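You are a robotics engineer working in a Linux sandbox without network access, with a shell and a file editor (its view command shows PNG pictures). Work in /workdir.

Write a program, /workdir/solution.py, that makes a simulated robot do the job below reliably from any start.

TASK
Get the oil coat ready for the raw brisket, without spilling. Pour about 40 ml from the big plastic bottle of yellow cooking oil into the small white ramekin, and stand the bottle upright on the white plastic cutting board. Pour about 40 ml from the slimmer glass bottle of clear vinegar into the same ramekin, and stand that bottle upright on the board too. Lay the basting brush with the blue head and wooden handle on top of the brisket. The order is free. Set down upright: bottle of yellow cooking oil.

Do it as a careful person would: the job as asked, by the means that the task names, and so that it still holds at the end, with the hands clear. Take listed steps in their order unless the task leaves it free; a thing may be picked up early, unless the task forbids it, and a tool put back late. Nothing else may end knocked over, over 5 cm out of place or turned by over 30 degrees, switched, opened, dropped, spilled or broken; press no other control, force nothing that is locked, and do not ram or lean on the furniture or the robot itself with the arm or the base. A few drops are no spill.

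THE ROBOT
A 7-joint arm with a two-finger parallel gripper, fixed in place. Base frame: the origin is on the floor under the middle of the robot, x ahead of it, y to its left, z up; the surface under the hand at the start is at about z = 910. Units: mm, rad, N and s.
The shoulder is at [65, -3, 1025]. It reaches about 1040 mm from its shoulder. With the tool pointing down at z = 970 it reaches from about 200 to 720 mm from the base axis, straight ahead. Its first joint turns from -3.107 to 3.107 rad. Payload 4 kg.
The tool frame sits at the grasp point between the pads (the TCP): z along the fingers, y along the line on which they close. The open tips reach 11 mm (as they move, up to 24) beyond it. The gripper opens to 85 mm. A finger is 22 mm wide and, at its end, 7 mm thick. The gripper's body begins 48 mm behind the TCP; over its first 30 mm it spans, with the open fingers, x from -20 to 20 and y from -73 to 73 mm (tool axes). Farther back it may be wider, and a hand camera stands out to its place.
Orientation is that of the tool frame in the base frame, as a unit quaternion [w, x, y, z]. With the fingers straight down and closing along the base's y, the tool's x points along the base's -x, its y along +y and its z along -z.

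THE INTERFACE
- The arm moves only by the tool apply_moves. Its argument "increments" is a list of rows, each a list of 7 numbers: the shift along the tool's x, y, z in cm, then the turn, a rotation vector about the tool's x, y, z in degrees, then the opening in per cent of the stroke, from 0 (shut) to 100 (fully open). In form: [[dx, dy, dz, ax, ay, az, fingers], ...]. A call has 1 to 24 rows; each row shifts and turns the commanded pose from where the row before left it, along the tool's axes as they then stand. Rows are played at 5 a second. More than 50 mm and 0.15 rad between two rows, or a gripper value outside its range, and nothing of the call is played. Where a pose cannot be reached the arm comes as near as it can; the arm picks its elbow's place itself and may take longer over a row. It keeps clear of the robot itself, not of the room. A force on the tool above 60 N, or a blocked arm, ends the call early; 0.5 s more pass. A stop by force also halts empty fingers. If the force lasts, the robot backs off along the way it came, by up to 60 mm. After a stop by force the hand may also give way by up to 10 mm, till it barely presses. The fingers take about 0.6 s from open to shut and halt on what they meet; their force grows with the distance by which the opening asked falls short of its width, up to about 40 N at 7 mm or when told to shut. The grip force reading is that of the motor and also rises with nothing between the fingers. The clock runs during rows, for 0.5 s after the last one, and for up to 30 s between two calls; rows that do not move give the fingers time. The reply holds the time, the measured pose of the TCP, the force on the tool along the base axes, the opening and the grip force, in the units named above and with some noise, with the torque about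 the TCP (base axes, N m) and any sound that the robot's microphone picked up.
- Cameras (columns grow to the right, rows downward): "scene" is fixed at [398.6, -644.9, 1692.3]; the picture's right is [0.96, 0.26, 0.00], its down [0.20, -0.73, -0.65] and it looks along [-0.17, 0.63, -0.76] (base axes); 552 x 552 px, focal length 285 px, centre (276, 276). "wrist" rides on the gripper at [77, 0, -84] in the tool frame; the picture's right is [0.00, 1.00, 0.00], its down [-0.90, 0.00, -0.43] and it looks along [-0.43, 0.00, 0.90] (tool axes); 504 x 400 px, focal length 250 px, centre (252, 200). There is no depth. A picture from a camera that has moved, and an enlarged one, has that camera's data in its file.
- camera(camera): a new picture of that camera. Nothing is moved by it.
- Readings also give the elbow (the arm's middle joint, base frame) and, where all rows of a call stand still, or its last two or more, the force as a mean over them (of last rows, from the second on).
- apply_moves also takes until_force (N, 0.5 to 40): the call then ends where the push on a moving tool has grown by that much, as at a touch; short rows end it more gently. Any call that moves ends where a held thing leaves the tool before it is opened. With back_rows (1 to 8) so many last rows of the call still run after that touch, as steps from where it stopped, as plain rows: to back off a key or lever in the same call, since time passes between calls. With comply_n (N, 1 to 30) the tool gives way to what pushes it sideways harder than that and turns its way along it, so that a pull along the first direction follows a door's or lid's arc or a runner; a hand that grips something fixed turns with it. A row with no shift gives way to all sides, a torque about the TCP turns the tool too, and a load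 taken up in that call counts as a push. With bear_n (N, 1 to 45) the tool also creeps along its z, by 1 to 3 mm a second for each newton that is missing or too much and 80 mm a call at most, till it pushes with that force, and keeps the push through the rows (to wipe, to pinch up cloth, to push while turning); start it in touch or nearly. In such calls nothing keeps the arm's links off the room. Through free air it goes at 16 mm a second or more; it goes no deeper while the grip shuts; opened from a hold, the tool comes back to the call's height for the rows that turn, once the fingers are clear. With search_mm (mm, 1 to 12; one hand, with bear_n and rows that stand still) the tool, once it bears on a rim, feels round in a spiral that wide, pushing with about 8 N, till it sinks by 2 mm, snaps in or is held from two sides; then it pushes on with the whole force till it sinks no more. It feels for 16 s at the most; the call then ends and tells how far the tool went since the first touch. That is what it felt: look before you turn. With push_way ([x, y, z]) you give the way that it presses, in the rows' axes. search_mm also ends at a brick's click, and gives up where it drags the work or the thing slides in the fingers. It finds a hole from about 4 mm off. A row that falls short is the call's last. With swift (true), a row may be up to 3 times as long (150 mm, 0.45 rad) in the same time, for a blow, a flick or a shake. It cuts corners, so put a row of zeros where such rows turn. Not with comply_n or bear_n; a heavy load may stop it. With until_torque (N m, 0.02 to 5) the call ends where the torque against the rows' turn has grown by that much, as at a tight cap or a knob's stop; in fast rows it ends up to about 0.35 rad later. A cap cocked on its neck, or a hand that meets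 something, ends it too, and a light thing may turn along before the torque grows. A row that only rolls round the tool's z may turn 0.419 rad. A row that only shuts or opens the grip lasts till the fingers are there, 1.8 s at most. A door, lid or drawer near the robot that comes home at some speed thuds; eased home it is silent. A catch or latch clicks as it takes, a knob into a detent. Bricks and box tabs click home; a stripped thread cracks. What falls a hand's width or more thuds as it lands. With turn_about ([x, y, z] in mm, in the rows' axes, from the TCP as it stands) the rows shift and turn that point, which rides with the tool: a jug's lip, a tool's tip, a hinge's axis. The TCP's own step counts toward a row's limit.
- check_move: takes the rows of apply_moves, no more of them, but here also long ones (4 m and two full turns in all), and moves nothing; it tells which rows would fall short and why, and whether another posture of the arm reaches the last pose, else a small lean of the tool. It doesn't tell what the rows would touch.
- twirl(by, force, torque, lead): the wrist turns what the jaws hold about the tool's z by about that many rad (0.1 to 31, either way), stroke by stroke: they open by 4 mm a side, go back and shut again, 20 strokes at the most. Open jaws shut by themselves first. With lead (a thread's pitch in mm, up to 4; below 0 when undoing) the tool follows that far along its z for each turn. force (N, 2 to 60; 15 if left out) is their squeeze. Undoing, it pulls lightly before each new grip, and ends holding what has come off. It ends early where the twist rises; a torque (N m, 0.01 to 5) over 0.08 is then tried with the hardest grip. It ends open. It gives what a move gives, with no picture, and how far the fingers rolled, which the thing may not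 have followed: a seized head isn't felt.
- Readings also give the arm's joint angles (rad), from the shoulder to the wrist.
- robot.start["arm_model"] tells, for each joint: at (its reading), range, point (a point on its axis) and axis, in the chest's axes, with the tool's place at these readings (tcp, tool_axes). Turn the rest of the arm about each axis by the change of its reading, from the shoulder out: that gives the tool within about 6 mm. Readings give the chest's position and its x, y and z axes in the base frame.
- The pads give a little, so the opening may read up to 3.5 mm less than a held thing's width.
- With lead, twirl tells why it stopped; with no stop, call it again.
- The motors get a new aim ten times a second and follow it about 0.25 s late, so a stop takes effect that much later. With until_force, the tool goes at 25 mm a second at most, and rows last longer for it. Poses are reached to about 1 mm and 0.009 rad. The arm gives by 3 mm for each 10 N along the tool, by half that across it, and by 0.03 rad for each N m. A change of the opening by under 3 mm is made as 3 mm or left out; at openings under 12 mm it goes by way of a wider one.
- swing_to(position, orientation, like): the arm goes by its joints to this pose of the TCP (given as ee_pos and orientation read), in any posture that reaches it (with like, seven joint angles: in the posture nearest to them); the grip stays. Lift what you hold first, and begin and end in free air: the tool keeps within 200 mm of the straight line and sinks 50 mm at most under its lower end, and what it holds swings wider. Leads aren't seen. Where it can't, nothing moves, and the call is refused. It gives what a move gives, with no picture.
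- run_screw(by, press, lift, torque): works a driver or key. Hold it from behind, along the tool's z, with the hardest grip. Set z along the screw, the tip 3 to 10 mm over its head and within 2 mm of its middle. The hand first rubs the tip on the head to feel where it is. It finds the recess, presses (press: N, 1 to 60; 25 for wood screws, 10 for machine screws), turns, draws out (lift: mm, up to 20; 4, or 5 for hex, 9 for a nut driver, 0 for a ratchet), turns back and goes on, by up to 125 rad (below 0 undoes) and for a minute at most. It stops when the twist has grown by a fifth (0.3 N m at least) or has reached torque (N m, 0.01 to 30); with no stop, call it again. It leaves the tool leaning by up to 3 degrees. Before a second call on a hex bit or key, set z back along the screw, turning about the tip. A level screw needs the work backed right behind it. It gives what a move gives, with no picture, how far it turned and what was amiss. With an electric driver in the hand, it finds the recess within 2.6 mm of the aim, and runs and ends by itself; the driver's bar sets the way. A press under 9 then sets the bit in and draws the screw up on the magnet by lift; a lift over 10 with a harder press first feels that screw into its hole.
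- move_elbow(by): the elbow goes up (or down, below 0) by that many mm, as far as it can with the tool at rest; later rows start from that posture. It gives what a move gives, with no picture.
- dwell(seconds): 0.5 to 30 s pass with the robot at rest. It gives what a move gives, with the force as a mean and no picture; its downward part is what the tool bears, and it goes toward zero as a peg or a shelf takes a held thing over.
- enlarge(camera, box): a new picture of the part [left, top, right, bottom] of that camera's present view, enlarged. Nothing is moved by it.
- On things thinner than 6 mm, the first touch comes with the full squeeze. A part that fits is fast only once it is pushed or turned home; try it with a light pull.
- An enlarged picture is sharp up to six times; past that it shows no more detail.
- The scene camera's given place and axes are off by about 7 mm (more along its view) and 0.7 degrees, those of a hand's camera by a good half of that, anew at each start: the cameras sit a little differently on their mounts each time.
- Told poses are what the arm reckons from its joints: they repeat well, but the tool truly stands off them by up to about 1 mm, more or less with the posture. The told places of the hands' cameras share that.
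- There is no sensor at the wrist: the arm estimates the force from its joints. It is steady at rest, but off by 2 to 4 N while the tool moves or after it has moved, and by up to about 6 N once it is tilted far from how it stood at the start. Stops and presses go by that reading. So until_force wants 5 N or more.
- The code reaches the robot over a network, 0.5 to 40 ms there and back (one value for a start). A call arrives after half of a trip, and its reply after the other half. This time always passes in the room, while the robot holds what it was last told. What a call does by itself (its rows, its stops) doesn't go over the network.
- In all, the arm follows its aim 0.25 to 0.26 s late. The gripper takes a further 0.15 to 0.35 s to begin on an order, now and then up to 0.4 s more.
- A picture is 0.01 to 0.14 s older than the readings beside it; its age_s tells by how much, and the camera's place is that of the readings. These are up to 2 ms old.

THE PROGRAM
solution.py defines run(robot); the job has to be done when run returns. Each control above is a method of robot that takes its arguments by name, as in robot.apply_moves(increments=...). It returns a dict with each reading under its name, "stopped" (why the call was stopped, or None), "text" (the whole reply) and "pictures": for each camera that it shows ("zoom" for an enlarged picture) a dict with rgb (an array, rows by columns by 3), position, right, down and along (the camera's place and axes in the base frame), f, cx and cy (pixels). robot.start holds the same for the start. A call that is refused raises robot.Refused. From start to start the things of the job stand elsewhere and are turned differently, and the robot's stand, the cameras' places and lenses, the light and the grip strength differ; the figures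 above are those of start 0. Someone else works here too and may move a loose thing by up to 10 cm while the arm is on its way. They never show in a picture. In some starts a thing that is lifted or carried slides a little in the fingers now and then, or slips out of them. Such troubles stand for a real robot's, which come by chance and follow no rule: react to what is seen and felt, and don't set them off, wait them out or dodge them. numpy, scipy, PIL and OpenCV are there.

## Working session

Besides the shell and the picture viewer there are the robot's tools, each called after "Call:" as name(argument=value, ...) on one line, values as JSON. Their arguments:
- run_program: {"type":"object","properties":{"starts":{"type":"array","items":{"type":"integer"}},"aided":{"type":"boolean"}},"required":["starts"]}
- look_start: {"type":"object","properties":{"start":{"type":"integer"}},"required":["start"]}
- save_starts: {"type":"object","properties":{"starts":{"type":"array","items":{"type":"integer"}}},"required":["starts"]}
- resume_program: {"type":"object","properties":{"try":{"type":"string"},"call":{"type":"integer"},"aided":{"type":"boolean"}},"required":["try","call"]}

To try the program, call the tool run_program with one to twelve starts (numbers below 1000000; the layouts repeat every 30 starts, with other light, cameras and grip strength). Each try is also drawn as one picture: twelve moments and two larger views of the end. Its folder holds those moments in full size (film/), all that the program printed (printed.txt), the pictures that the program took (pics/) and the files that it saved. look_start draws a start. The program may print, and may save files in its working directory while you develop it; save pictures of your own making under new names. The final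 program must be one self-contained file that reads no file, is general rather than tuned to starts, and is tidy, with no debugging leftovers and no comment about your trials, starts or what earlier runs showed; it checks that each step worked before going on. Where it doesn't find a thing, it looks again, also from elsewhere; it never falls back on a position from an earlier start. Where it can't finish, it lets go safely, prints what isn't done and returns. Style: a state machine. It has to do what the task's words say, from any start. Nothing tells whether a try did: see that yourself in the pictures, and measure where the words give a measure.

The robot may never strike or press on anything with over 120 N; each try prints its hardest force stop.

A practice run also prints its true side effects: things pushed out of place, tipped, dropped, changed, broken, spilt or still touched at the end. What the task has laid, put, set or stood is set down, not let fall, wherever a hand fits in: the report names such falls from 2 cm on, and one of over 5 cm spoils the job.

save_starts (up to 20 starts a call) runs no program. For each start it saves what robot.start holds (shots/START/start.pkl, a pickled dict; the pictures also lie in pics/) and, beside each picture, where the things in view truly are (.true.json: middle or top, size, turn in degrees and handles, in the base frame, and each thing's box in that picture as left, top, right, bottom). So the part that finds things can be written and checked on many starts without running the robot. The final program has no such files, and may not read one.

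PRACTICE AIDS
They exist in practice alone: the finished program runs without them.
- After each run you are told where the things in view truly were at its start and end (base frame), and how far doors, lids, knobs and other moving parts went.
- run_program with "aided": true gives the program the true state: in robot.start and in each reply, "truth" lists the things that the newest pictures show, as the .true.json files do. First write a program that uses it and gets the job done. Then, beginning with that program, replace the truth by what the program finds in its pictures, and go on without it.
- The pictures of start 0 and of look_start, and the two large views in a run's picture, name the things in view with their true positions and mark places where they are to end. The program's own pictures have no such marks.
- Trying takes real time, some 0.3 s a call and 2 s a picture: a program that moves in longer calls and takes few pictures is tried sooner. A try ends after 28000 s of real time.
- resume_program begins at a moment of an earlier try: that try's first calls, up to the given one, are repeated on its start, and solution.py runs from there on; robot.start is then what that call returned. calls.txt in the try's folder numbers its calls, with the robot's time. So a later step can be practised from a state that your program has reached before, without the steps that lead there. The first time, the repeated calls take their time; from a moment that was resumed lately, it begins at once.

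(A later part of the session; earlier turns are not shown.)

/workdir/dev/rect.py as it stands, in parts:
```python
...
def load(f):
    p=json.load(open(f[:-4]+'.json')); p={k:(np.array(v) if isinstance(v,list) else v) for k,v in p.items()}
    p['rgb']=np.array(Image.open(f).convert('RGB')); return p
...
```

```bash
cd /workdir; cat src/b_plan.py
```

```text
# ---------------------------------------------------------------- the robot's shape and the room

class Kinematics:
    """The arm as shoulder, elbow and wrist; its inverse keeps the elbow up."""

    def __init__(self, start):
        model = start["arm_model"]
        points = np.array(model["point"] + [model["tcp"]]) + start["chest position"]
        self.shoulder = np.array([points[0, 0], points[0, 1], points[1, 2]])
        self.upper, self.fore, self.hand = np.linalg.norm(points[[3, 5, 7]] - points[[1, 3, 5]], axis=1)
        self.low, self.high = np.array(model["range"]).T

    def forward(self, q):
        """TCP, tool axes and elbow for rows of joint angles."""
        upper = turn(2, q[:, 0]) @ turn(1, q[:, 1])
        fore = upper @ turn(2, -q[:, 2]) @ turn(1, q[:, 3])
        axes = fore @ turn(2, -q[:, 4]) @ turn(1, q[:, 5]) @ turn(2, np.pi - q[:, 6])
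        elbow = self.shoulder + self.upper * upper[:, :, 2]
        return elbow + self.fore * fore[:, :, 2] + self.hand * axes[:, :, 2], axes, elbow

    def inverse(self, tcp, axes, bend):
        """Joint angles for poses, with the wrist bent down (1) or up (-1). Out of reach gives a straight elbow."""
        reach = tcp - self.hand * axes[:, :, 2] - self.shoulder
        span = np.linalg.norm(reach, axis=1)
        q = np.zeros((len(reach), 7))
        q[:, 0] = np.arctan2(reach[:, 1], reach[:, 0])
        q[:, 3] = np.arccos(np.clip((span ** 2 - self.upper ** 2 - self.fore ** 2) / (2 * self.upper * self.fore), -1, 1))
        q[:, 1] = np.arccos(reach[:, 2] / span) - np.arctan2(self.fore * np.sin(q[:, 3]),
                                                             self.upper + self.fore * np.cos(q[:, 3]))
        rest = (turn(2, q[:, 0]) @ turn(1, q[:, 1] + q[:, 3])).transpose(0, 2, 1) @ axes @ turn(2, np.pi)
        q[:, 5] = bend * np.arccos(np.clip(rest[:, 2, 2], -1, 1))
        q[:, 4] = -np.arctan2(bend * rest[:, 1, 2], bend * rest[:, 0, 2])
        q[:, 6] = -np.arctan2(bend * rest[:, 2, 1], -bend * rest[:, 2, 0])
        return q

    def slack(self, q):
        """How far the nearest joint is from its end, or the elbow from being stretched."""
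        return np.minimum(np.minimum(q - self.low, self.high - q).min(1), q[:, 3] - 0.25)


def hand_spheres(gap):
    """Spheres (x, y, z, radius; tool frame) round the wrist, the gripper and its cameras."""
    half = gap / 2
    spheres = [(0, 0, z, 46) for z in (-310, -265, -220, -175, -130)] + [(0, 0, -88, 40), (77, 0, -92, 27)]
    for side in (-1, 1):
        spheres += [(58, side * 25, -160, 28), (0, side * (36 + half / 5), -72, 28),
                    (0, side * (20 + half * 0.8), -38, 19), (0, side * (half + 6), -12, 14),
                    (0, side * (half + 3), 12 - half / 4, 12)]
    return np.array(spheres, float)


def bottle_spheres(bottle, grip_height):
    """Spheres (tool frame) round a bottle that is held from the side."""
    radius = bottle.tiers[0][0]
    spheres = [(8, y, z, 8) for y, z, _ in circle((0, 0), radius - 6, 0, 10)]
    for height in np.arange(radius, bottle.height, 30.0):
        spheres.append((height, 0, 0, next(r for r, top in bottle.tiers if top - r / 2 > height or top == bottle.height)))
    return np.array(spheres, float) - [grip_height, 0, 0, 0]


class Room:
    """What the arm has to keep clear of: the counter, a height map of the clutter, and the job's things."""
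    CELL = 10.0
    CORNER = np.array([-400.0, -900.0, COUNTER])
    SHAPE = (150, 200, 52)
    MAST = np.array([[-58.0, 168.0, 700.0], [-50.0, 168.0, 1800.0]])
    HEAD = np.array([[-20.0, 168.0, 1520.0], [-20.0, 168.0, 1700.0]])

    def __init__(self, kinematics):
        self.kin = kinematics
        self.things = {}
        self.set_clutter(np.zeros(self.SHAPE[:2]))

    def set_clutter(self, heights):
        self.heights = heights
        solid = np.arange(self.SHAPE[2]) * self.CELL < np.maximum(heights + self.CELL / 2, 1)[:, :, None]
        self.field = ndimage.distance_transform_edt(~solid).astype(np.float32) * self.CELL

    def set_thing(self, name, foot, tiers):
        self.things[name] = [(foot[0], foot[1], radius, foot[2] + top) for radius, top in tiers]

    def distance(self, points, without=()):
        index = np.moveaxis((points - self.CORNER) / self.CELL, -1, 0)
        out = ndimage.map_coordinates(self.field, index, order=1, mode="nearest")
        for name, tiers in self.things.items():
            if name not in without:
                off = np.hypot(points[..., 0] - tiers[0][0], points[..., 1] - tiers[0][1])
                for _, _, radius, top in tiers:
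                    out = np.minimum(out, np.hypot(np.maximum(off - radius, 0), np.maximum(points[..., 2] - top, 0)))
        return out

    def clearance(self, q, spheres, without=()):
        """The least gap round the arm and the given tool spheres in each posture; negative at a joint's end."""
        kin = self.kin
        tcp, axes, elbow = kin.forward(q)
        wrist = tcp - kin.hand * axes[:, :, 2]
        share = np.linspace(0.15, 1, 6)[None, :, None]
        links = np.concatenate([kin.shoulder + share * (elbow - kin.shoulder)[:, None],
                                elbow[:, None] + share * (wrist - elbow)[:, None]], 1)
        tool = tcp[:, None] + spheres[:, :3] @ axes.transpose(0, 2, 1)
        points = np.concatenate([links, tool], 1)
        radii = np.concatenate([np.full(links.shape[1], 48.0), spheres[:, 3]])
        gap = np.minimum(self.distance(points, without), segment_distance(points, *self.MAST) - 32)
        gap = (np.minimum(gap, segment_distance(points, *self.HEAD) - 95) - radii).min(1)
        own = np.minimum(segment_distance(tool, kin.shoulder - 300 * UP, kin.shoulder),
                         segment_distance(tool, kin.shoulder, elbow[:, None]))
        gap = np.minimum(gap, (own - 52 - spheres[:, 3]).min(1))
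        return np.minimum(gap, 400 * (kin.slack(q) - 0.05))


# ---------------------------------------------------------------- planning

def between(a, b, scale, step=15.0):
    """States on the straight line from a to b, about a step apart."""
    count = max(2, int(np.linalg.norm((b - a) * scale) / step) + 2)
    return a + np.linspace(0, 1, count)[:, None] * (b - a)


def find_route(start, goal, vias, clearance, scale, margin):
    """The shortest chain of straight legs over the vias that keeps the margin, or as much of it as its ends allow."""
    ends = clearance(np.array([start, goal]))
    nodes = np.vstack([start, goal, vias[clearance(vias) > margin + 5]])
    cost = np.linalg.norm((nodes[:, None] - nodes[None]) * scale, axis=2) + 40.0
    checked = set()
    for _ in range(400):
        _, before = csgraph.dijkstra(cost, indices=0, return_predecessors=True)
        if before[1] < 0:
            return None
        chain = [1]
        while chain[-1] != 0:
            chain.append(before[chain[-1]])
        for leg in zip(chain, chain[1:]):
            if leg in checked:
                continue
            states = between(nodes[leg[0]], nodes[leg[1]], scale)
            near = [end - 2 + 0.1 * np.maximum(np.linalg.norm((states - node) * scale, axis=1) - 30, 0)
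                    for end, node in zip(ends, nodes)]
            if np.any(clearance(states) < np.minimum(margin, np.minimum(*near))):
                cost[leg] = cost[leg[::-1]] = np.inf
                break
            checked.add(leg)
        else:
            return nodes[chain[::-1]]
    return None


def side_poses(states):
    """Poses of the level hand for rows of (x, y, z, azimuth, roll)."""
    return states[:, :3], hand_axes(states[:, 3], 0.0, states[:, 4])


@dataclass
class Pour:
    """A way of tipping a bottle over the ramekin by rolling the level hand."""
    bottle: Bottle
    target: np.ndarray      # the ramekin's middle
    mouth: np.ndarray       # the middle of the bottle's mouth in the tool frame
    azimuth: float
    side: int
    extra: float            # added height

    def states(self, tilts_deg):
        bottle, degrees = self.bottle, np.atleast_1d(np.asarray(tilts_deg, float))
        tilt = np.radians(degrees)
        drop = bottle.height * np.cos(tilt) + (bottle.tiers[0][0] - bottle.mouth_radius) * np.sin(tilt)
        floor = np.interp(degrees, [40, 62], [RAMEKIN_HEIGHT + 24, 18])
        lowest = np.interp(degrees, [bottle.dry_tilt, bottle.dry_tilt + 10], [125, bottle.lowest_lip])
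        forward = heading(self.azimuth - self.side * np.pi / 2)
        lip = np.array([*self.target[:2], COUNTER + self.extra]) - 10 * forward
        lip = lip + np.maximum(floor + drop, lowest)[:, None] * UP
        axes = hand_axes(self.azimuth, 0.0, self.side * tilt)
        tcp = lip - axes @ (self.mouth + [0, self.side * bottle.mouth_radius, 0])
        return np.column_stack([tcp, np.full(len(tilt), self.azimuth), self.side * tilt])


class Planner:
    """Chooses grips, pours and standing places, and the routes between them."""
    JOINT_SCALE = np.array([600.0, 600.0, 400.0, 500.0, 250.0, 300.0, 100.0])
    SIDE_SCALE = np.array([1.0, 1.0, 1.0, 250.0, 200.0])
    AZIMUTHS = np.radians(np.arange(-150.0, 200.0, 5.0))
    CARRY_HEIGHTS = (70.0, 185.0, 260.0)
    BACK_OFF = 95.0

    def __init__(self, kinematics, room):
        self.kin, self.room = kinematics, room
        self.random = np.random.default_rng(0)

    def side_joints(self, states):
        return self.kin.inverse(*side_poses(np.atleast_2d(states)), -1)

    def side_clearance(self, states, spheres, without=()):
        """Clearance of level-hand states, which also shun the wrist's singular, straight posture."""
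        flat = states.reshape(-1, 5)
        q = self.side_joints(flat)
        gap = np.minimum(self.room.clearance(q, spheres, without), 400 * (-q[:, 5] - 0.1))
        return gap.reshape(states.shape[:-1])

    def swing_route(self, start, goal, spheres, without=()):
        """Postures to swing through."""
        for margin, count in ((35.0, 0), (35.0, 150), (20.0, 250), (10.0, 400)):
            blend = self.random.uniform(0, 1, (count, 1)).round() * 0.8 + self.random.uniform(0, 0.2, (count, 1))
            vias = start + blend * (goal - start) + self.random.normal(0, 0.3, (count, 7)) * [1, 1, 0.2, 1, 1, 1.5, 0.5]
            vias[:, [1, 3]] -= self.random.uniform(0, 0.45, (count, 2))
            route = find_route(start, goal, np.vstack([vias, goal]), lambda q: self.room.clearance(q, spheres, without),
                               self.JOINT_SCALE, margin)
            if route is not None:
                return route
        return None

    def carry_route(self, start, goal, bottle, spheres):
        """Level-hand states that bring an upright bottle from start to goal, as low over the counter as they can."""
        def clearance(states):
            return self.side_clearance(states, spheres, [bottle.name])

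        for lift in self.CARRY_HEIGHTS:
            a, b = start.copy(), goal.copy()
            a[2] = b[2] = COUNTER + bottle.grip_height + lift
            b[2] = max(b[2], goal[2])
            if min(clearance(np.array([a, b]))) < 3:
                continue
            for margin, count in ((22.0, 0), (22.0, 300), (12.0, 500)):
                vias = a + self.random.uniform(-0.1, 1.1, (count, 1)) * (b - a)
                vias += self.random.normal(0, 1, (count, 5)) * [110, 110, 0, 0.5, 0]
                vias[:, 2] = a[2]
                route = find_route(a, b, np.vstack([vias, b]), clearance, self.SIDE_SCALE, margin)
                if route is not None:
                    return np.vstack([start, route, goal])
        return None

    def approach(self, bottle, foot, azimuth):
        """Level-hand states from the stand-off to the grip. A shoulder is come down on from a little above."""
        grip = np.array([foot[0], foot[1], foot[2] + bottle.grip_height, azimuth, 0.0])
        over = grip + [0, 0, 16.0 if bottle is OIL else 0.0, 0, 0]
        back = np.array([*heading(azimuth), 0, 0])
        return np.array([over - self.BACK_OFF * back, over - self.BACK_OFF / 2 * back, over, grip])

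    def grip_clearance(self, bottle, foot):
        """For each azimuth, the room for the open hand to come to a standing bottle and lift it."""
        states = np.array([self.approach(bottle, foot, azimuth) for azimuth in self.AZIMUTHS])
        states = np.concatenate([states, states[:, -1:] + [0, 0, self.CARRY_HEIGHTS[0], 0, 0]], 1)
        return self.side_clearance(states, hand_spheres(STROKE), [bottle.name]).min(1)

    def pour_clearance(self, pours, spheres):
        bottle = pours[0].bottle
        tilts = np.r_[0:60:15, 60:bottle.last_tilt - 5:8]
        return self.side_clearance(np.array([pour.states(tilts) for pour in pours]), spheres, [bottle.name]).min(1)

    def pours(self, bottle, target, mouth, spheres):
        """(cost, pour) for the ways of pouring that have room, best first."""
        pours = [Pour(bottle, target, mouth, azimuth, side, extra)
                 for azimuth in self.AZIMUTHS for side in (-1, 1) for extra in (0.0, 12.0, 24.0)]
        gaps = self.pour_clearance(pours, spheres)
        costs = [30 / (gap - 2) + pour.extra / 30 if gap > 6 else np.inf for pour, gap in zip(pours, gaps)]
        return sorted(((c, p) for c, p in zip(costs, pours) if c < np.inf), key=lambda pair: pair[0])

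    def pour_route(self, start, bottle, target, mouth, spheres, pours=None):
        """The best pour that can be reached from a level-hand state, and the route to it."""
        pours = self.pours(bottle, target, mouth, spheres) if pours is None else pours
        first = self.side_joints(start)[0]
        costs = [cost + 0.6 * np.abs(self.side_joints(pour.states(0))[0] - first)[[0, 4]].sum() for cost, pour in pours]
        for index in np.argsort(costs)[:40:10]:
            pour = pours[index][1]
            route = self.carry_route(start, pour.states(0)[0], bottle, spheres)
            if route is not None:
                return pour, route
        return None, None

    def grips(self, bottle, foot, faces, target):
        """Azimuths of the grip, best first: with room round the hand, square to flat faces, and near a good pour."""
        gaps = self.grip_clearance(bottle, foot)
        spheres = np.vstack([hand_spheres(bottle.grip_width), bottle_spheres(bottle, bottle.grip_height)])
        mouth = np.array([bottle.height - bottle.grip_height, 0.0, 0.0])
        pours = self.pours(bottle, target, mouth, spheres) if target is not None else []
        if target is not None and not pours:
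            return
        pour_joints = np.array([self.side_joints(pour.states(0))[0] for _, pour in pours])
        options = []
        for azimuth, gap in zip(self.AZIMUTHS, gaps):
            if gap < 10:
                continue
            cost = 40 / gap
            if faces is not None:
                cost += (wrap(azimuth - faces, np.pi / 2) / 0.25) ** 2
            if pours:
                joints = self.side_joints(self.approach(bottle, foot, azimuth)[-1])
                cost += (np.array([c for c, _ in pours]) + 0.6 * np.abs(pour_joints - joints)[:, [0, 4]].sum(1)).min()
            options.append((cost, azimuth))
        for _, azimuth in sorted(options)[:12]:
            start = self.approach(bottle, foot, azimuth)[-1]
            if not pours or self.pour_route(start, bottle, target, mouth, spheres, pours)[0] is not None:
                yield azimuth

    def stand_route(self, start, bottle, spots, spheres):
        """The route to the best of the (x, y, cost) spots on the board at which the hand can let go and back off."""
        first = self.side_joints(start)[0]
        options = []
        for x, y, cost in spots:
            foot = np.array([x, y, COUNTER + BOARD_THICKNESS])
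            gaps = self.grip_clearance(bottle, foot)
            goals = np.array([self.approach(bottle, foot, azimuth)[-1] for azimuth in self.AZIMUTHS])
            costs = cost + 60 / np.maximum(gaps, 1) + 0.4 * np.abs(self.side_joints(goals) - first)[:, [0, 4]].sum(1)
            options += [(c, tuple(goal)) for c, goal, gap in zip(costs, goals, gaps) if gap > 12]
        for _, goal in sorted(options)[:60:6]:
            route = self.carry_route(start, np.array(goal) + [0, 0, 25, 0, 0], bottle, spheres)
            if route is not None:
                return route
        return None
```

```bash
cd /workdir; cat dev/base.py dev/truth.py dev/plantest.py dev/rect.py dev/mont.py dev/last.sh; cat solution.py | tail -80
```

```text
import numpy as np, cv2, time
from scipy.spatial.transform import Rotation as Rot
def R_of(q): return Rot.from_quat([q[1],q[2],q[3],q[0]]).as_matrix()
def quat(R):
    q=Rot.from_matrix(R).as_quat(); return [float(q[3]),float(q[0]),float(q[1]),float(q[2])]
def rv(v): return Rot.from_rotvec(v).as_matrix()
def unit(v): v=np.asarray(v,float); return v/np.linalg.norm(v)
def side_R(az,pitch,flip=False):
    z=np.array([np.cos(az)*np.cos(pitch),np.sin(az)*np.cos(pitch),-np.sin(pitch)])
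    x=np.array([np.cos(az)*np.sin(pitch),np.sin(az)*np.sin(pitch),np.cos(pitch)])
    if flip: x=-x
    return np.column_stack([x,np.cross(z,x),z])
CAM=np.array([77,0,-84.])
class A:
    def __init__(s,robot):
        s.r=robot; s.last=robot.start; s.grip=100; s.sync()
    def sync(s):
        s.p=np.array(s.last['ee_pos']); s.R=R_of(s.last['orientation'])
    def rows(s,poses,step=40,ang=0.12):
        rows=[];p,R=s.p,s.R
        for (p1,R1) in poses:
            w=Rot.from_matrix(R.T@R1).as_rotvec()
            n=max(1,int(np.ceil(max(np.linalg.norm(p1-p)/step,np.linalg.norm(w)/ang))))
            d=(p1-p)/n
            for i in range(n):
                rows.append([*map(float,R.T@d/10),*map(float,np.degrees(w/n)),float(s.grip)])
                R=R@rv(w/n)
            p,R=np.array(p1,float),R1
        return rows,p,R
    def go(s,poses,step=40,ang=0.12,**kw):
        rows,p,R=s.rows(poses,step,ang)
        for i in range(0,len(rows),24):
            s.last=s.r.apply_moves(increments=rows[i:i+24],**kw)
            if s.last['stopped'] or any('out of reach' in k for k in s.last):
                print('stopped',s.last['stopped'],[v for k,v in s.last.items() if 'reach' in k]); s.sync(); return s.last
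        s.p,s.R=p,R
        return s.last
    def err(s):
        return np.round(np.array(s.last['ee_pos'])-s.p,1),np.round(np.degrees(Rot.from_matrix(R_of(s.last['orientation'])@s.R.T).as_rotvec()),2)
    def swing(s,p,R,like=None):
        kw={} if like is None else {'like':[float(x) for x in like]}
        s.last=s.r.swing_to(position=[float(x) for x in p],orientation=quat(R),**kw); s.p=np.array(p,float); s.R=R
        return s.last
    def fingers(s,g,n=1):
        s.grip=g; s.last=s.r.apply_moves(increments=[[0,0,0,0,0,0,float(g)]]*n); return s.last
def proj(pic,P):
    d=np.asarray(P,float)-pic['position']; z=d@pic['along']
    return np.stack([pic['cx']+pic['f']*(d@pic['right'])/z,pic['cy']+pic['f']*(d@pic['down'])/z],-1)
def zoom(robot,pic,pts,cam='wrist',pad=4):
    uv=proj(pic,pts); h,w=pic['rgb'].shape[:2]
    lo=np.maximum(uv.min(0)-pad,0); hi=np.minimum(uv.max(0)+pad,[w,h])
    return robot.enlarge(camera=cam,box=[int(lo[0]),int(lo[1]),int(hi[0]),int(hi[1])])
def ring(c,r,z,n=24):
    t=np.linspace(0,2*np.pi,n,endpoint=False); return np.c_[c[0]+r*np.cos(t),c[1]+r*np.sin(t),np.full(n,z)]
def kitchen(truth):
    """dev only: obstacles from the truth via the kitchen frame."""
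    T={t['name']:t for t in truth}
    b=T['meat board']; a=np.radians(b['yaw']-90); Rk=turn(2,a)[:2,:2]; o=np.array(b['top'][:2])-Rk@[400,490]
    gx,gy=np.meshgrid(np.arange(Room.SHAPE[0])*10+Room.CORNER[0],np.arange(Room.SHAPE[1])*10+Room.CORNER[1],indexing='ij')
    K=(np.stack([gx,gy],-1)-o)@Rk; H=np.zeros(gx.shape)
    for x,y,r,h in ((550,-40,36,158),(748,-84,42,137),(792,120,60,300),(792,120,20,358),(792,120,97,20),(611,75,65,46),(50,750,30,160),(467,32,18,12),(740,397,60,30),(560,-225,100,45),(440,-200,60,40),(732,-770,30,330)):
        H[np.hypot(K[...,0]-x,K[...,1]-y)<r]=np.maximum(h,H[np.hypot(K[...,0]-x,K[...,1]-y)<r])
    m=(abs(K[...,0]-517)<195)&(abs(K[...,1]+228)<130); H[m]=np.maximum(H[m],18)
    m=(abs(K[...,0]-400)<130)&(abs(K[...,1]-490)<190); H[m]=11
    H[K[...,1]>930]=500
    return H,Rk,o
import sys,pickle,json,time
for f in ('src/a_head.py','src/b_plan.py','dev/truth.py'): exec(open('/workdir/'+f).read())
np.set_printoptions(precision=2,suppress=True,linewidth=170)
for s in (map(int,sys.argv[1:]) if sys.argv[1:] else range(30)):
    st=pickle.load(open(f'shots/{s}/start.pkl','rb')); truth=json.load(open(f'shots/{s}/pics/000_scene.true.json'))['things']
    T={t['name']:t for t in truth}; kin=Kinematics(st); room=Room(kin); P=Planner(kin,room)
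    H,Rk,o=kitchen(truth); room.set_clutter(H)
    feet={b.name:np.r_[T[n]['centre'][:2],COUNTER] for b,n in ((OIL,'bottle of cooking oil'),(VINEGAR,'bottle of vinegar'))}
    ram=np.r_[T['rub bowl']['centre'][:2],COUNTER]
    room.set_thing('ramekin',ram,[(45,46)])
    for b in (OIL,VINEGAR): room.set_thing(b.name,feet[b.name],b.tiers)
    q=np.array(st['joint angles']); err=np.linalg.norm(kin.forward(q[None])[0][0]-st['ee_pos'])
    q=kin.inverse(np.array([[400,100,1330.]]),hand_axes(np.array([0.3]),1.0),1)[0]
    out=f'{s:2d}'; t0=time.time()
    for b in (OIL,VINEGAR):
        faces=np.radians(T['bottle of cooking oil']['yaw']) if b is OIL else None
        az=next(P.grips(b,feet[b.name],faces,ram),None)
        if az is None: out+=f' | {b.name} NO GRIP'; break
        ap=P.approach(b,feet[b.name],az); r0=P.swing_route(q,P.side_joints(ap[0])[0],hand_spheres(85))
        sph=np.vstack([hand_spheres(b.grip_width),bottle_spheres(b,b.grip_height)]); mouth=np.array([b.height-b.grip_height,0,0])
        pour,r1=P.pour_route(ap[-1],b,ram,mouth,sph)
        if pour is None: out+=' NO POUR'; break
        spots=[(*(Rk@[400+dx,490+dy]+o),0) for dx in (-50,0,50) for dy in ((90,) if b is OIL else (-70,))]
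        r2=P.stand_route(pour.states(0)[0],b,spots,sph)
        out+=f' | {b.name} az {np.degrees(az):4.0f} off {np.degrees(wrap(az-(faces or az),np.pi/2)):3.0f} gap {P.grip_clearance(b,feet[b.name])[np.argmin(abs(P.AZIMUTHS-az))]:3.0f} sw {None if r0 is None else len(r0)} pour {np.degrees(pour.azimuth):4.0f} {pour.side:2d} +{pour.extra:2.0f} gap {P.pour_clearance([pour],sph)[0]:3.0f} n{len(r1)} h{r1[1,2]-910-b.grip_height:.0f}'
        if r2 is None: out+=' NO STAND'; break
        out+=f' st n{len(r2)} h{r2[1,2]-910-b.grip_height:.0f} az {np.degrees(r2[-1,3]):4.0f}'
        foot=np.r_[r2[-1,:2],921]; room.set_thing(b.name,foot,b.tiers); q=P.side_joints(P.approach(b,foot,r2[-1,3])[0])[0]
    print(out,f'{time.time()-t0:.1f}s',flush=True)
exec(open('/workdir/dev/base.py').read())
import json,glob,sys
from PIL import Image
def load(f):
    p=json.load(open(f[:-4]+'.json')); p={k:(np.array(v) if isinstance(v,list) else v) for k,v in p.items()}
    p['rgb']=np.array(Image.open(f).convert('RGB')); return p
def rect(pics,xy,half=60,z0=895,z1=1210,s=4):
    d=np.r_[np.array(xy)-pics[0]['position'][:2],0]; d=unit(d); e=np.cross(d,[0,0,1])
    U,Z=np.meshgrid(np.arange(-half,half,1/s),np.arange(z1,z0,-1/s))
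    P=np.r_[xy,0]+U[...,None]*e+Z[...,None]*np.array([0,0,1.])
    out=np.zeros(U.shape+(3,),np.uint8)
    for p in pics:
        uv=(proj(p,P)-0.5).astype(np.float32); h,w=p['rgb'].shape[:2]
        ok=(uv[...,0]>0)&(uv[...,0]<w-1)&(uv[...,1]>0)&(uv[...,1]<h-1)
        out[ok]=cv2.remap(p['rgb'],uv[...,0],uv[...,1],cv2.INTER_LINEAR)[ok]
    out=(255*(out/255.)**0.7).astype(np.uint8)
    for z in range(910,z1,10):
        y=int((z1-z)*s); cv2.line(out,(0,y),(12,y),(255,0,0),1)
        if (z-910)%20==0: cv2.putText(out,str(z-910),(14,y+4),0,0.4,(255,255,0))
    for u in range(-50,51,10):
        for y in range(0,out.shape[0],40): cv2.line(out,(int((u+half)*s),y),(int((u+half)*s),y+3),(255,0,0),1)
    return out
import sys
from PIL import Image
def mont(files,cols=3,out='/workdir/dev/m.png',scale=1):
    ims=[Image.open(f).convert('RGB') if isinstance(f,str) else Image.fromarray(f) for f in files]
    ims=[i.resize((int(i.width*scale),int(i.height*scale)),Image.LANCZOS) for i in ims]
    w=max(i.width for i in ims);h=max(i.height for i in ims)
    m=Image.new('RGB',(w*cols,h*((len(ims)+cols-1)//cols)))
    for k,i in enumerate(ims): m.paste(i,((k%cols)*w,(k//cols)*h))
    m.save(out)
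if __name__=='__main__': mont(sys.argv[3:],int(sys.argv[1]),scale=float(sys.argv[2]))
d=$(ls -d /workdir/runs/* | tail -1); echo $d; cat $d/printed.txt
        q=np.atleast_2d(q); n=len(q); d=q-s.at
        R=np.broadcast_to(np.eye(3),(n,3,3)); t=np.zeros((n,3)); P=np.empty((n,7,3)); Ax=np.empty((n,7,3))
        for i in range(7):
            P[:,i]=R@s.pt[i]+t; Ax[:,i]=R@s.ax[i]
            R=R@(np.eye(3)+np.sin(d[:,i])[:,None,None]*s.K[i]+(1-np.cos(d[:,i]))[:,None,None]*s.K2[i])
            t=P[:,i]-R@s.pt[i]
        return R@s.tcp+t,R@s.R0,P,Ax
    def ik(s,p,R,q,iters=30,margin=0.0):
        q=np.array(np.atleast_2d(q),float)
        for it in range(iters):
            c,Rc,P,Ax=s.fk(q)
            e=np.concatenate([(p-c)/300,logR(R@Rc.transpose(0,2,1))],1)
            J=np.concatenate([np.cross(Ax,c[:,None]-P)/300,Ax],2).transpose(0,2,1)
            dq=(J.transpose(0,2,1)@np.linalg.solve(J@J.transpose(0,2,1)+1e-3*np.eye(6),e[...,None]))[...,0]
            dq*=np.minimum(1,0.4/(np.abs(dq).max(1,keepdims=True)+1e-9))
            q=np.clip(q+dq,s.lo+margin,s.hi-margin)
        c,Rc,P,Ax=s.fk(q)
        return q,np.linalg.norm(p-c,axis=1)+300*np.linalg.norm(logR(R@Rc.transpose(0,2,1)),axis=1),P
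    def best(s,p,R,q0=None,n=200):
        rng=np.random.default_rng(0)
        q=rng.uniform(s.lo,s.hi,(n,7))*0.8; q[:,1]=np.abs(q[:,1])*0.7
        q,e,P=s.ik(np.asarray(p,float),R,q,60,0.1)
        mg=np.minimum(q-s.lo,s.hi-q).min(1)
        cost=np.where(e<1,-P[:,3,2]/200-2*np.minimum(mg,0.4)+(0 if q0 is None else 0.15*np.abs(q-q0).sum(1)),1e9)
        i=cost.argmin()
        return (q[i] if cost[i]<1e8 else None)
np.set_printoptions(precision=1,suppress=True,linewidth=150)
def survey(robot,a,k):
    t0=time.time()
    a.go([(np.r_[a.p[:2],1265],a.R)])
    for r,pitch,azs in ((230,52,(-55,-20,15,50,85)),(440,65,(75,45,15,-15,-45))):
        for az in np.radians(azs):
            R=side_R(az,np.radians(pitch)); p=np.array([60+r*np.cos(az),r*np.sin(az),1330])
            q=k.ik(p,R,[az,0,0,1.2,0,1.3,0])[0][0]
            try: a.swing(p,R,q)
            except robot.Refused as e: print(e); continue
            t1=time.time()
            r_=robot.camera(camera='wrist'); print(a.last['t'],np.abs(q-a.last['joint angles']).max(),a.last['joint angles'],t1-t0,time.time()-t1)
    robot.camera(camera='scene')
def run(robot):
    a=A(robot); k=Kin(robot.start)
    T={t['name']:t for t in robot.start['truth']}
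    if abs(a.p[0]-246.1)>1: return survey(robot,a,k)
    b=np.array(T['rub bowl']['centre'])
    def show(tag,r=None):
        r=r or a.last
        print(tag,r['t'],a.err()[0],'F',r.get('mean force',r['force']),'gap',r['finger_gap'],r['gripper_force'],r['stopped'] or '',[x for x in r if 'reach' in x or 'sound' in x or 'heard' in x])
    def tr(n='vinegar'):
        r=robot.camera(camera='wrist')
        t=[t for t in r['truth'] if n in t['name']][0]
        print('   in tool',R_of(a.last['orientation']).T@(np.array(t['centre'])-a.last['ee_pos']),t['centre'],t['yaw'],t['tilt'],[t['centre'] for t in r['truth'] if 'bowl' in t['name']])
        return np.array(t['centre'])
    az=np.radians(-60); R=side_R(az,0); d=R[:,2]
    o=np.array(T['bottle of vinegar']['centre'])
    a.go([(a.p+[0,0,60],a.R)])
    p=np.r_[o[:2],1290]-120*d; q=k.best(p,R,np.array(a.last['joint angles'])); print(q); a.swing(p,R,q)
    a.go([(p-[0,0,200],R)])
    for h in (150,170,200):
        o[2]=910+h; print('h',h)
        a.go([(o-70*d,R),(o,R)],step=20)
        a.fingers(0,4); show('shut'); tr()
        a.go([(o+[0,0,40],R)],step=10); show('lift'); tr()
        a.go([(a.p,R@rv([0,0,np.radians(55)]))],ang=0.1); show(55); tr()
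        a.go([(a.p,R)],ang=0.1); show('up'); c=tr()
        if h==200: break
        a.go([(a.p-[0,0,c[2]-1026+0.5],R)],step=10); 
        a.fingers(100,4); o=tr()
    u=-np.array([np.sin(az),-np.cos(az),0])
    def pose(t,z,back=8):
        Rt=R@rv([0,0,np.radians(-t)]); L=np.r_[b[:2]-back*u[:2],910+z]
        return L-Rt@lip,Rt
    lip=np.array([233-200,-10,0.])
    a.go([(np.array([290,200,a.p[2]+30]),R),pose(0,300,90),pose(30,270,70),pose(50,200,40),pose(65,135),pose(70,115)],ang=0.09); show('70'); tr(); print(a.last['joint angles'])
    for t in range(72,90,2):
        a.go([pose(t,max(115-(t-70)*3,85))]); f0=robot.dwell(seconds=0.7); f1=robot.dwell(seconds=0.7); show(t,f0); show(t,f1)
        robot.camera(camera='wrist')
        if f1['mean force'][2]-f0['mean force'][2]>0.07: break
    for i in range(4):
        show('dw',robot.dwell(seconds=1)); robot.camera(camera='wrist')
    a.go([pose(65,135)]); tr()
```

```bash
cd /workdir; cat runs/012_start0/printed.txt | head -60; ls runs/012_start0 runs/012_start0/pics runs/012_start2/pics; cat shots/0/pics/000_scene.true.json | head -c 5000
```

```text
None
Traceback (most recent call last):
  File "solution.py", line 121, in run
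    p=np.r_[o[:2],1290]-120*d; q=k.best(p,R,np.array(a.last['joint angles'])); print(q); a.swing(p,R,q)
                                                                                         ~~~~~~~^^^^^^^
  File "solution.py", line 42, in swing
    s.last=s.r.swing_to(position=[float(x) for x in p],orientation=quat(R),**kw); s.p=np.array(p,float); s.R=R
           ~~~~~~~~~~~~^^^^^^^^^^^^^^^^^^^^^^^^^^^^^^^^^^^^^^^^^^^^^^^^^^^^^^^^^
Refused: it found no way there; nothing moved
runs/012_start0:
calls.txt
film
film.png
pics
printed.txt
solution.py

runs/012_start0/pics:
000_scene.json
000_scene.png
000_wrist.json
000_wrist.png

runs/012_start2/pics:
000_scene.json
000_scene.png
000_wrist.json
000_wrist.png
006_wrist.json
006_wrist.png
008_wrist.json
008_wrist.png
010_wrist.json
010_wrist.png
014_wrist.json
014_wrist.png
016_wrist.json
016_wrist.png
019_wrist.json
019_wrist.png
021_wrist.json
021_wrist.png
022_scene.json
022_scene.png
{"time_s": 0.0, "things": [{"name": "bottle of cooking oil", "centre": [455.0, 155.0, 1053.0], "size": [95.0, 95.0, 286.0], "yaw": -104.0, "tilt": 0, "foot_top_z": [910.0, 1196.0], "box": [338, 193, 378, 270]}, {"name": "rub bowl", "centre": [366.0, 14.0, 933.0], "size": [90.0, 88.0, 46.0], "yaw": 98.0, "tilt": 0, "foot_top_z": [910.0, 956.0], "box": [310, 265, 337, 292]}, {"name": "meat board", "top": [400.0, 490.0, 921.0], "size": [350.0, 234.0], "yaw": 90.0}, {"name": "bottle of vinegar", "centre": [390.0, 263.0, 1026.0], "size": [66.0, 66.0, 233.0], "yaw": 90.0, "tilt": 0, "foot_top_z": [910.0, 1143.0], "box": [330, 186, 353, 244]}, {"name": "basting brush", "centre": [550.0, 300.0, 916.0], "size": [206.0, 36.0, 11.0], "yaw": 90.0, "tilt": 0, "foot_top_z": [910.0, 921.0], "handles": [[550.0, 261.0, 915.0]], "box": [376, 222, 385, 258]},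 {"name": "raw beef brisket", "centre": [535.0, -221.0, 932.0], "corners": [[360.0, -199.0, 931.0], [663.0, -341.0, 943.0], [653.0, -140.0, 933.0], [361.0, -160.0, 928.0]], "top_z": 955.0, "box": [304, 317, 428, 413]}, {"name": "plastic board", "centre": [400.0, 490.0, 915.0], "size": [380.0, 260.0, 11.0], "yaw": 90.0, "tilt": 0, "foot_top_z": [910.0, 921.0], "box": [312, 180, 379, 238]}, {"name": "green oil cap", "centre": [467.0, 32.0, 916.0], "size": [37.0, 36.0, 12.0], "yaw": 90.0, "tilt": 180, "foot_top_z": [910.0, 922.0], "box": [346, 279, 357, 289]}]}
```

View /workdir/start0/pics/000_scene.png

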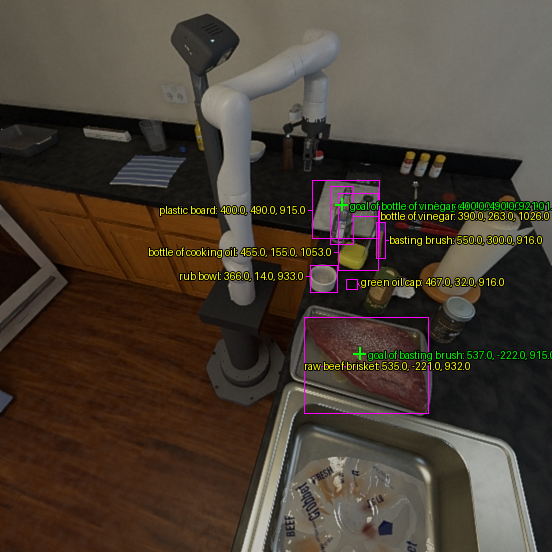

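```bash
cd /workdir; python3 dev/mont.py 3 1 runs/012_start2/pics/0*_wrist.png runs/012_start2/pics/022_scene.png; cat runs/012_start2/pics/006_wrist.json; python3 - <<'E'
import json,numpy as np
for s in range(30):
    T={t['name']:t for t in json.load(open(f'shots/{s}/pics/000_scene.true.json'))['things']}
    def g(n,k='centre'):
        return np.round(T[n][k][:2]).astype(int).tolist() if n in T else None
    print(s,'oil',g('bottle of cooking oil'),T['bottle of cooking oil']['yaw'],'vin',g('bottle of vinegar'),'ram',g('rub bowl'),'brush',g('basting brush'),T.get('basting brush',{}).get('yaw'),'board',g('plastic board'),T['plastic board']['yaw'],'meat',g('raw beef brisket'))
E
```

```text
{"position": [289.7, 60.4, 1443.9], "right": [0.2624, -0.965, -0.001], "down": [-0.9419, -0.2559, -0.2178], "along": [0.2098, 0.058, -0.976], "f": 249.5, "cx": 252.0, "cy": 200.0, "age_s": 0.043}0 oil [455, 155] -104.0 vin [390, 263] ram [366, 14] brush [550, 300] 90.0 board [400, 490] 90.0 meat [535, -221]
1 oil [521, -294] 15.0 vin [486, -149] ram [334, -320] brush [672, -248] 45.0 board [700, -7] 45.0 meat [293, -605]
2 oil [542, -86] 53.0 vin [364, 12] ram [249, -130] brush [739, -165] 131.0 board [629, 205] 45.0 meat [222, -393]
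3 oil [576, 161] 60.0 vin [490, 263] ram [461, 22] brush [650, 300] 90.0 board [500, 490] 90.0 meat [635, -221]Traceback (most recent call last):
  File "<stdin>", line 6, in <module>
KeyError: 'plastic board'
```

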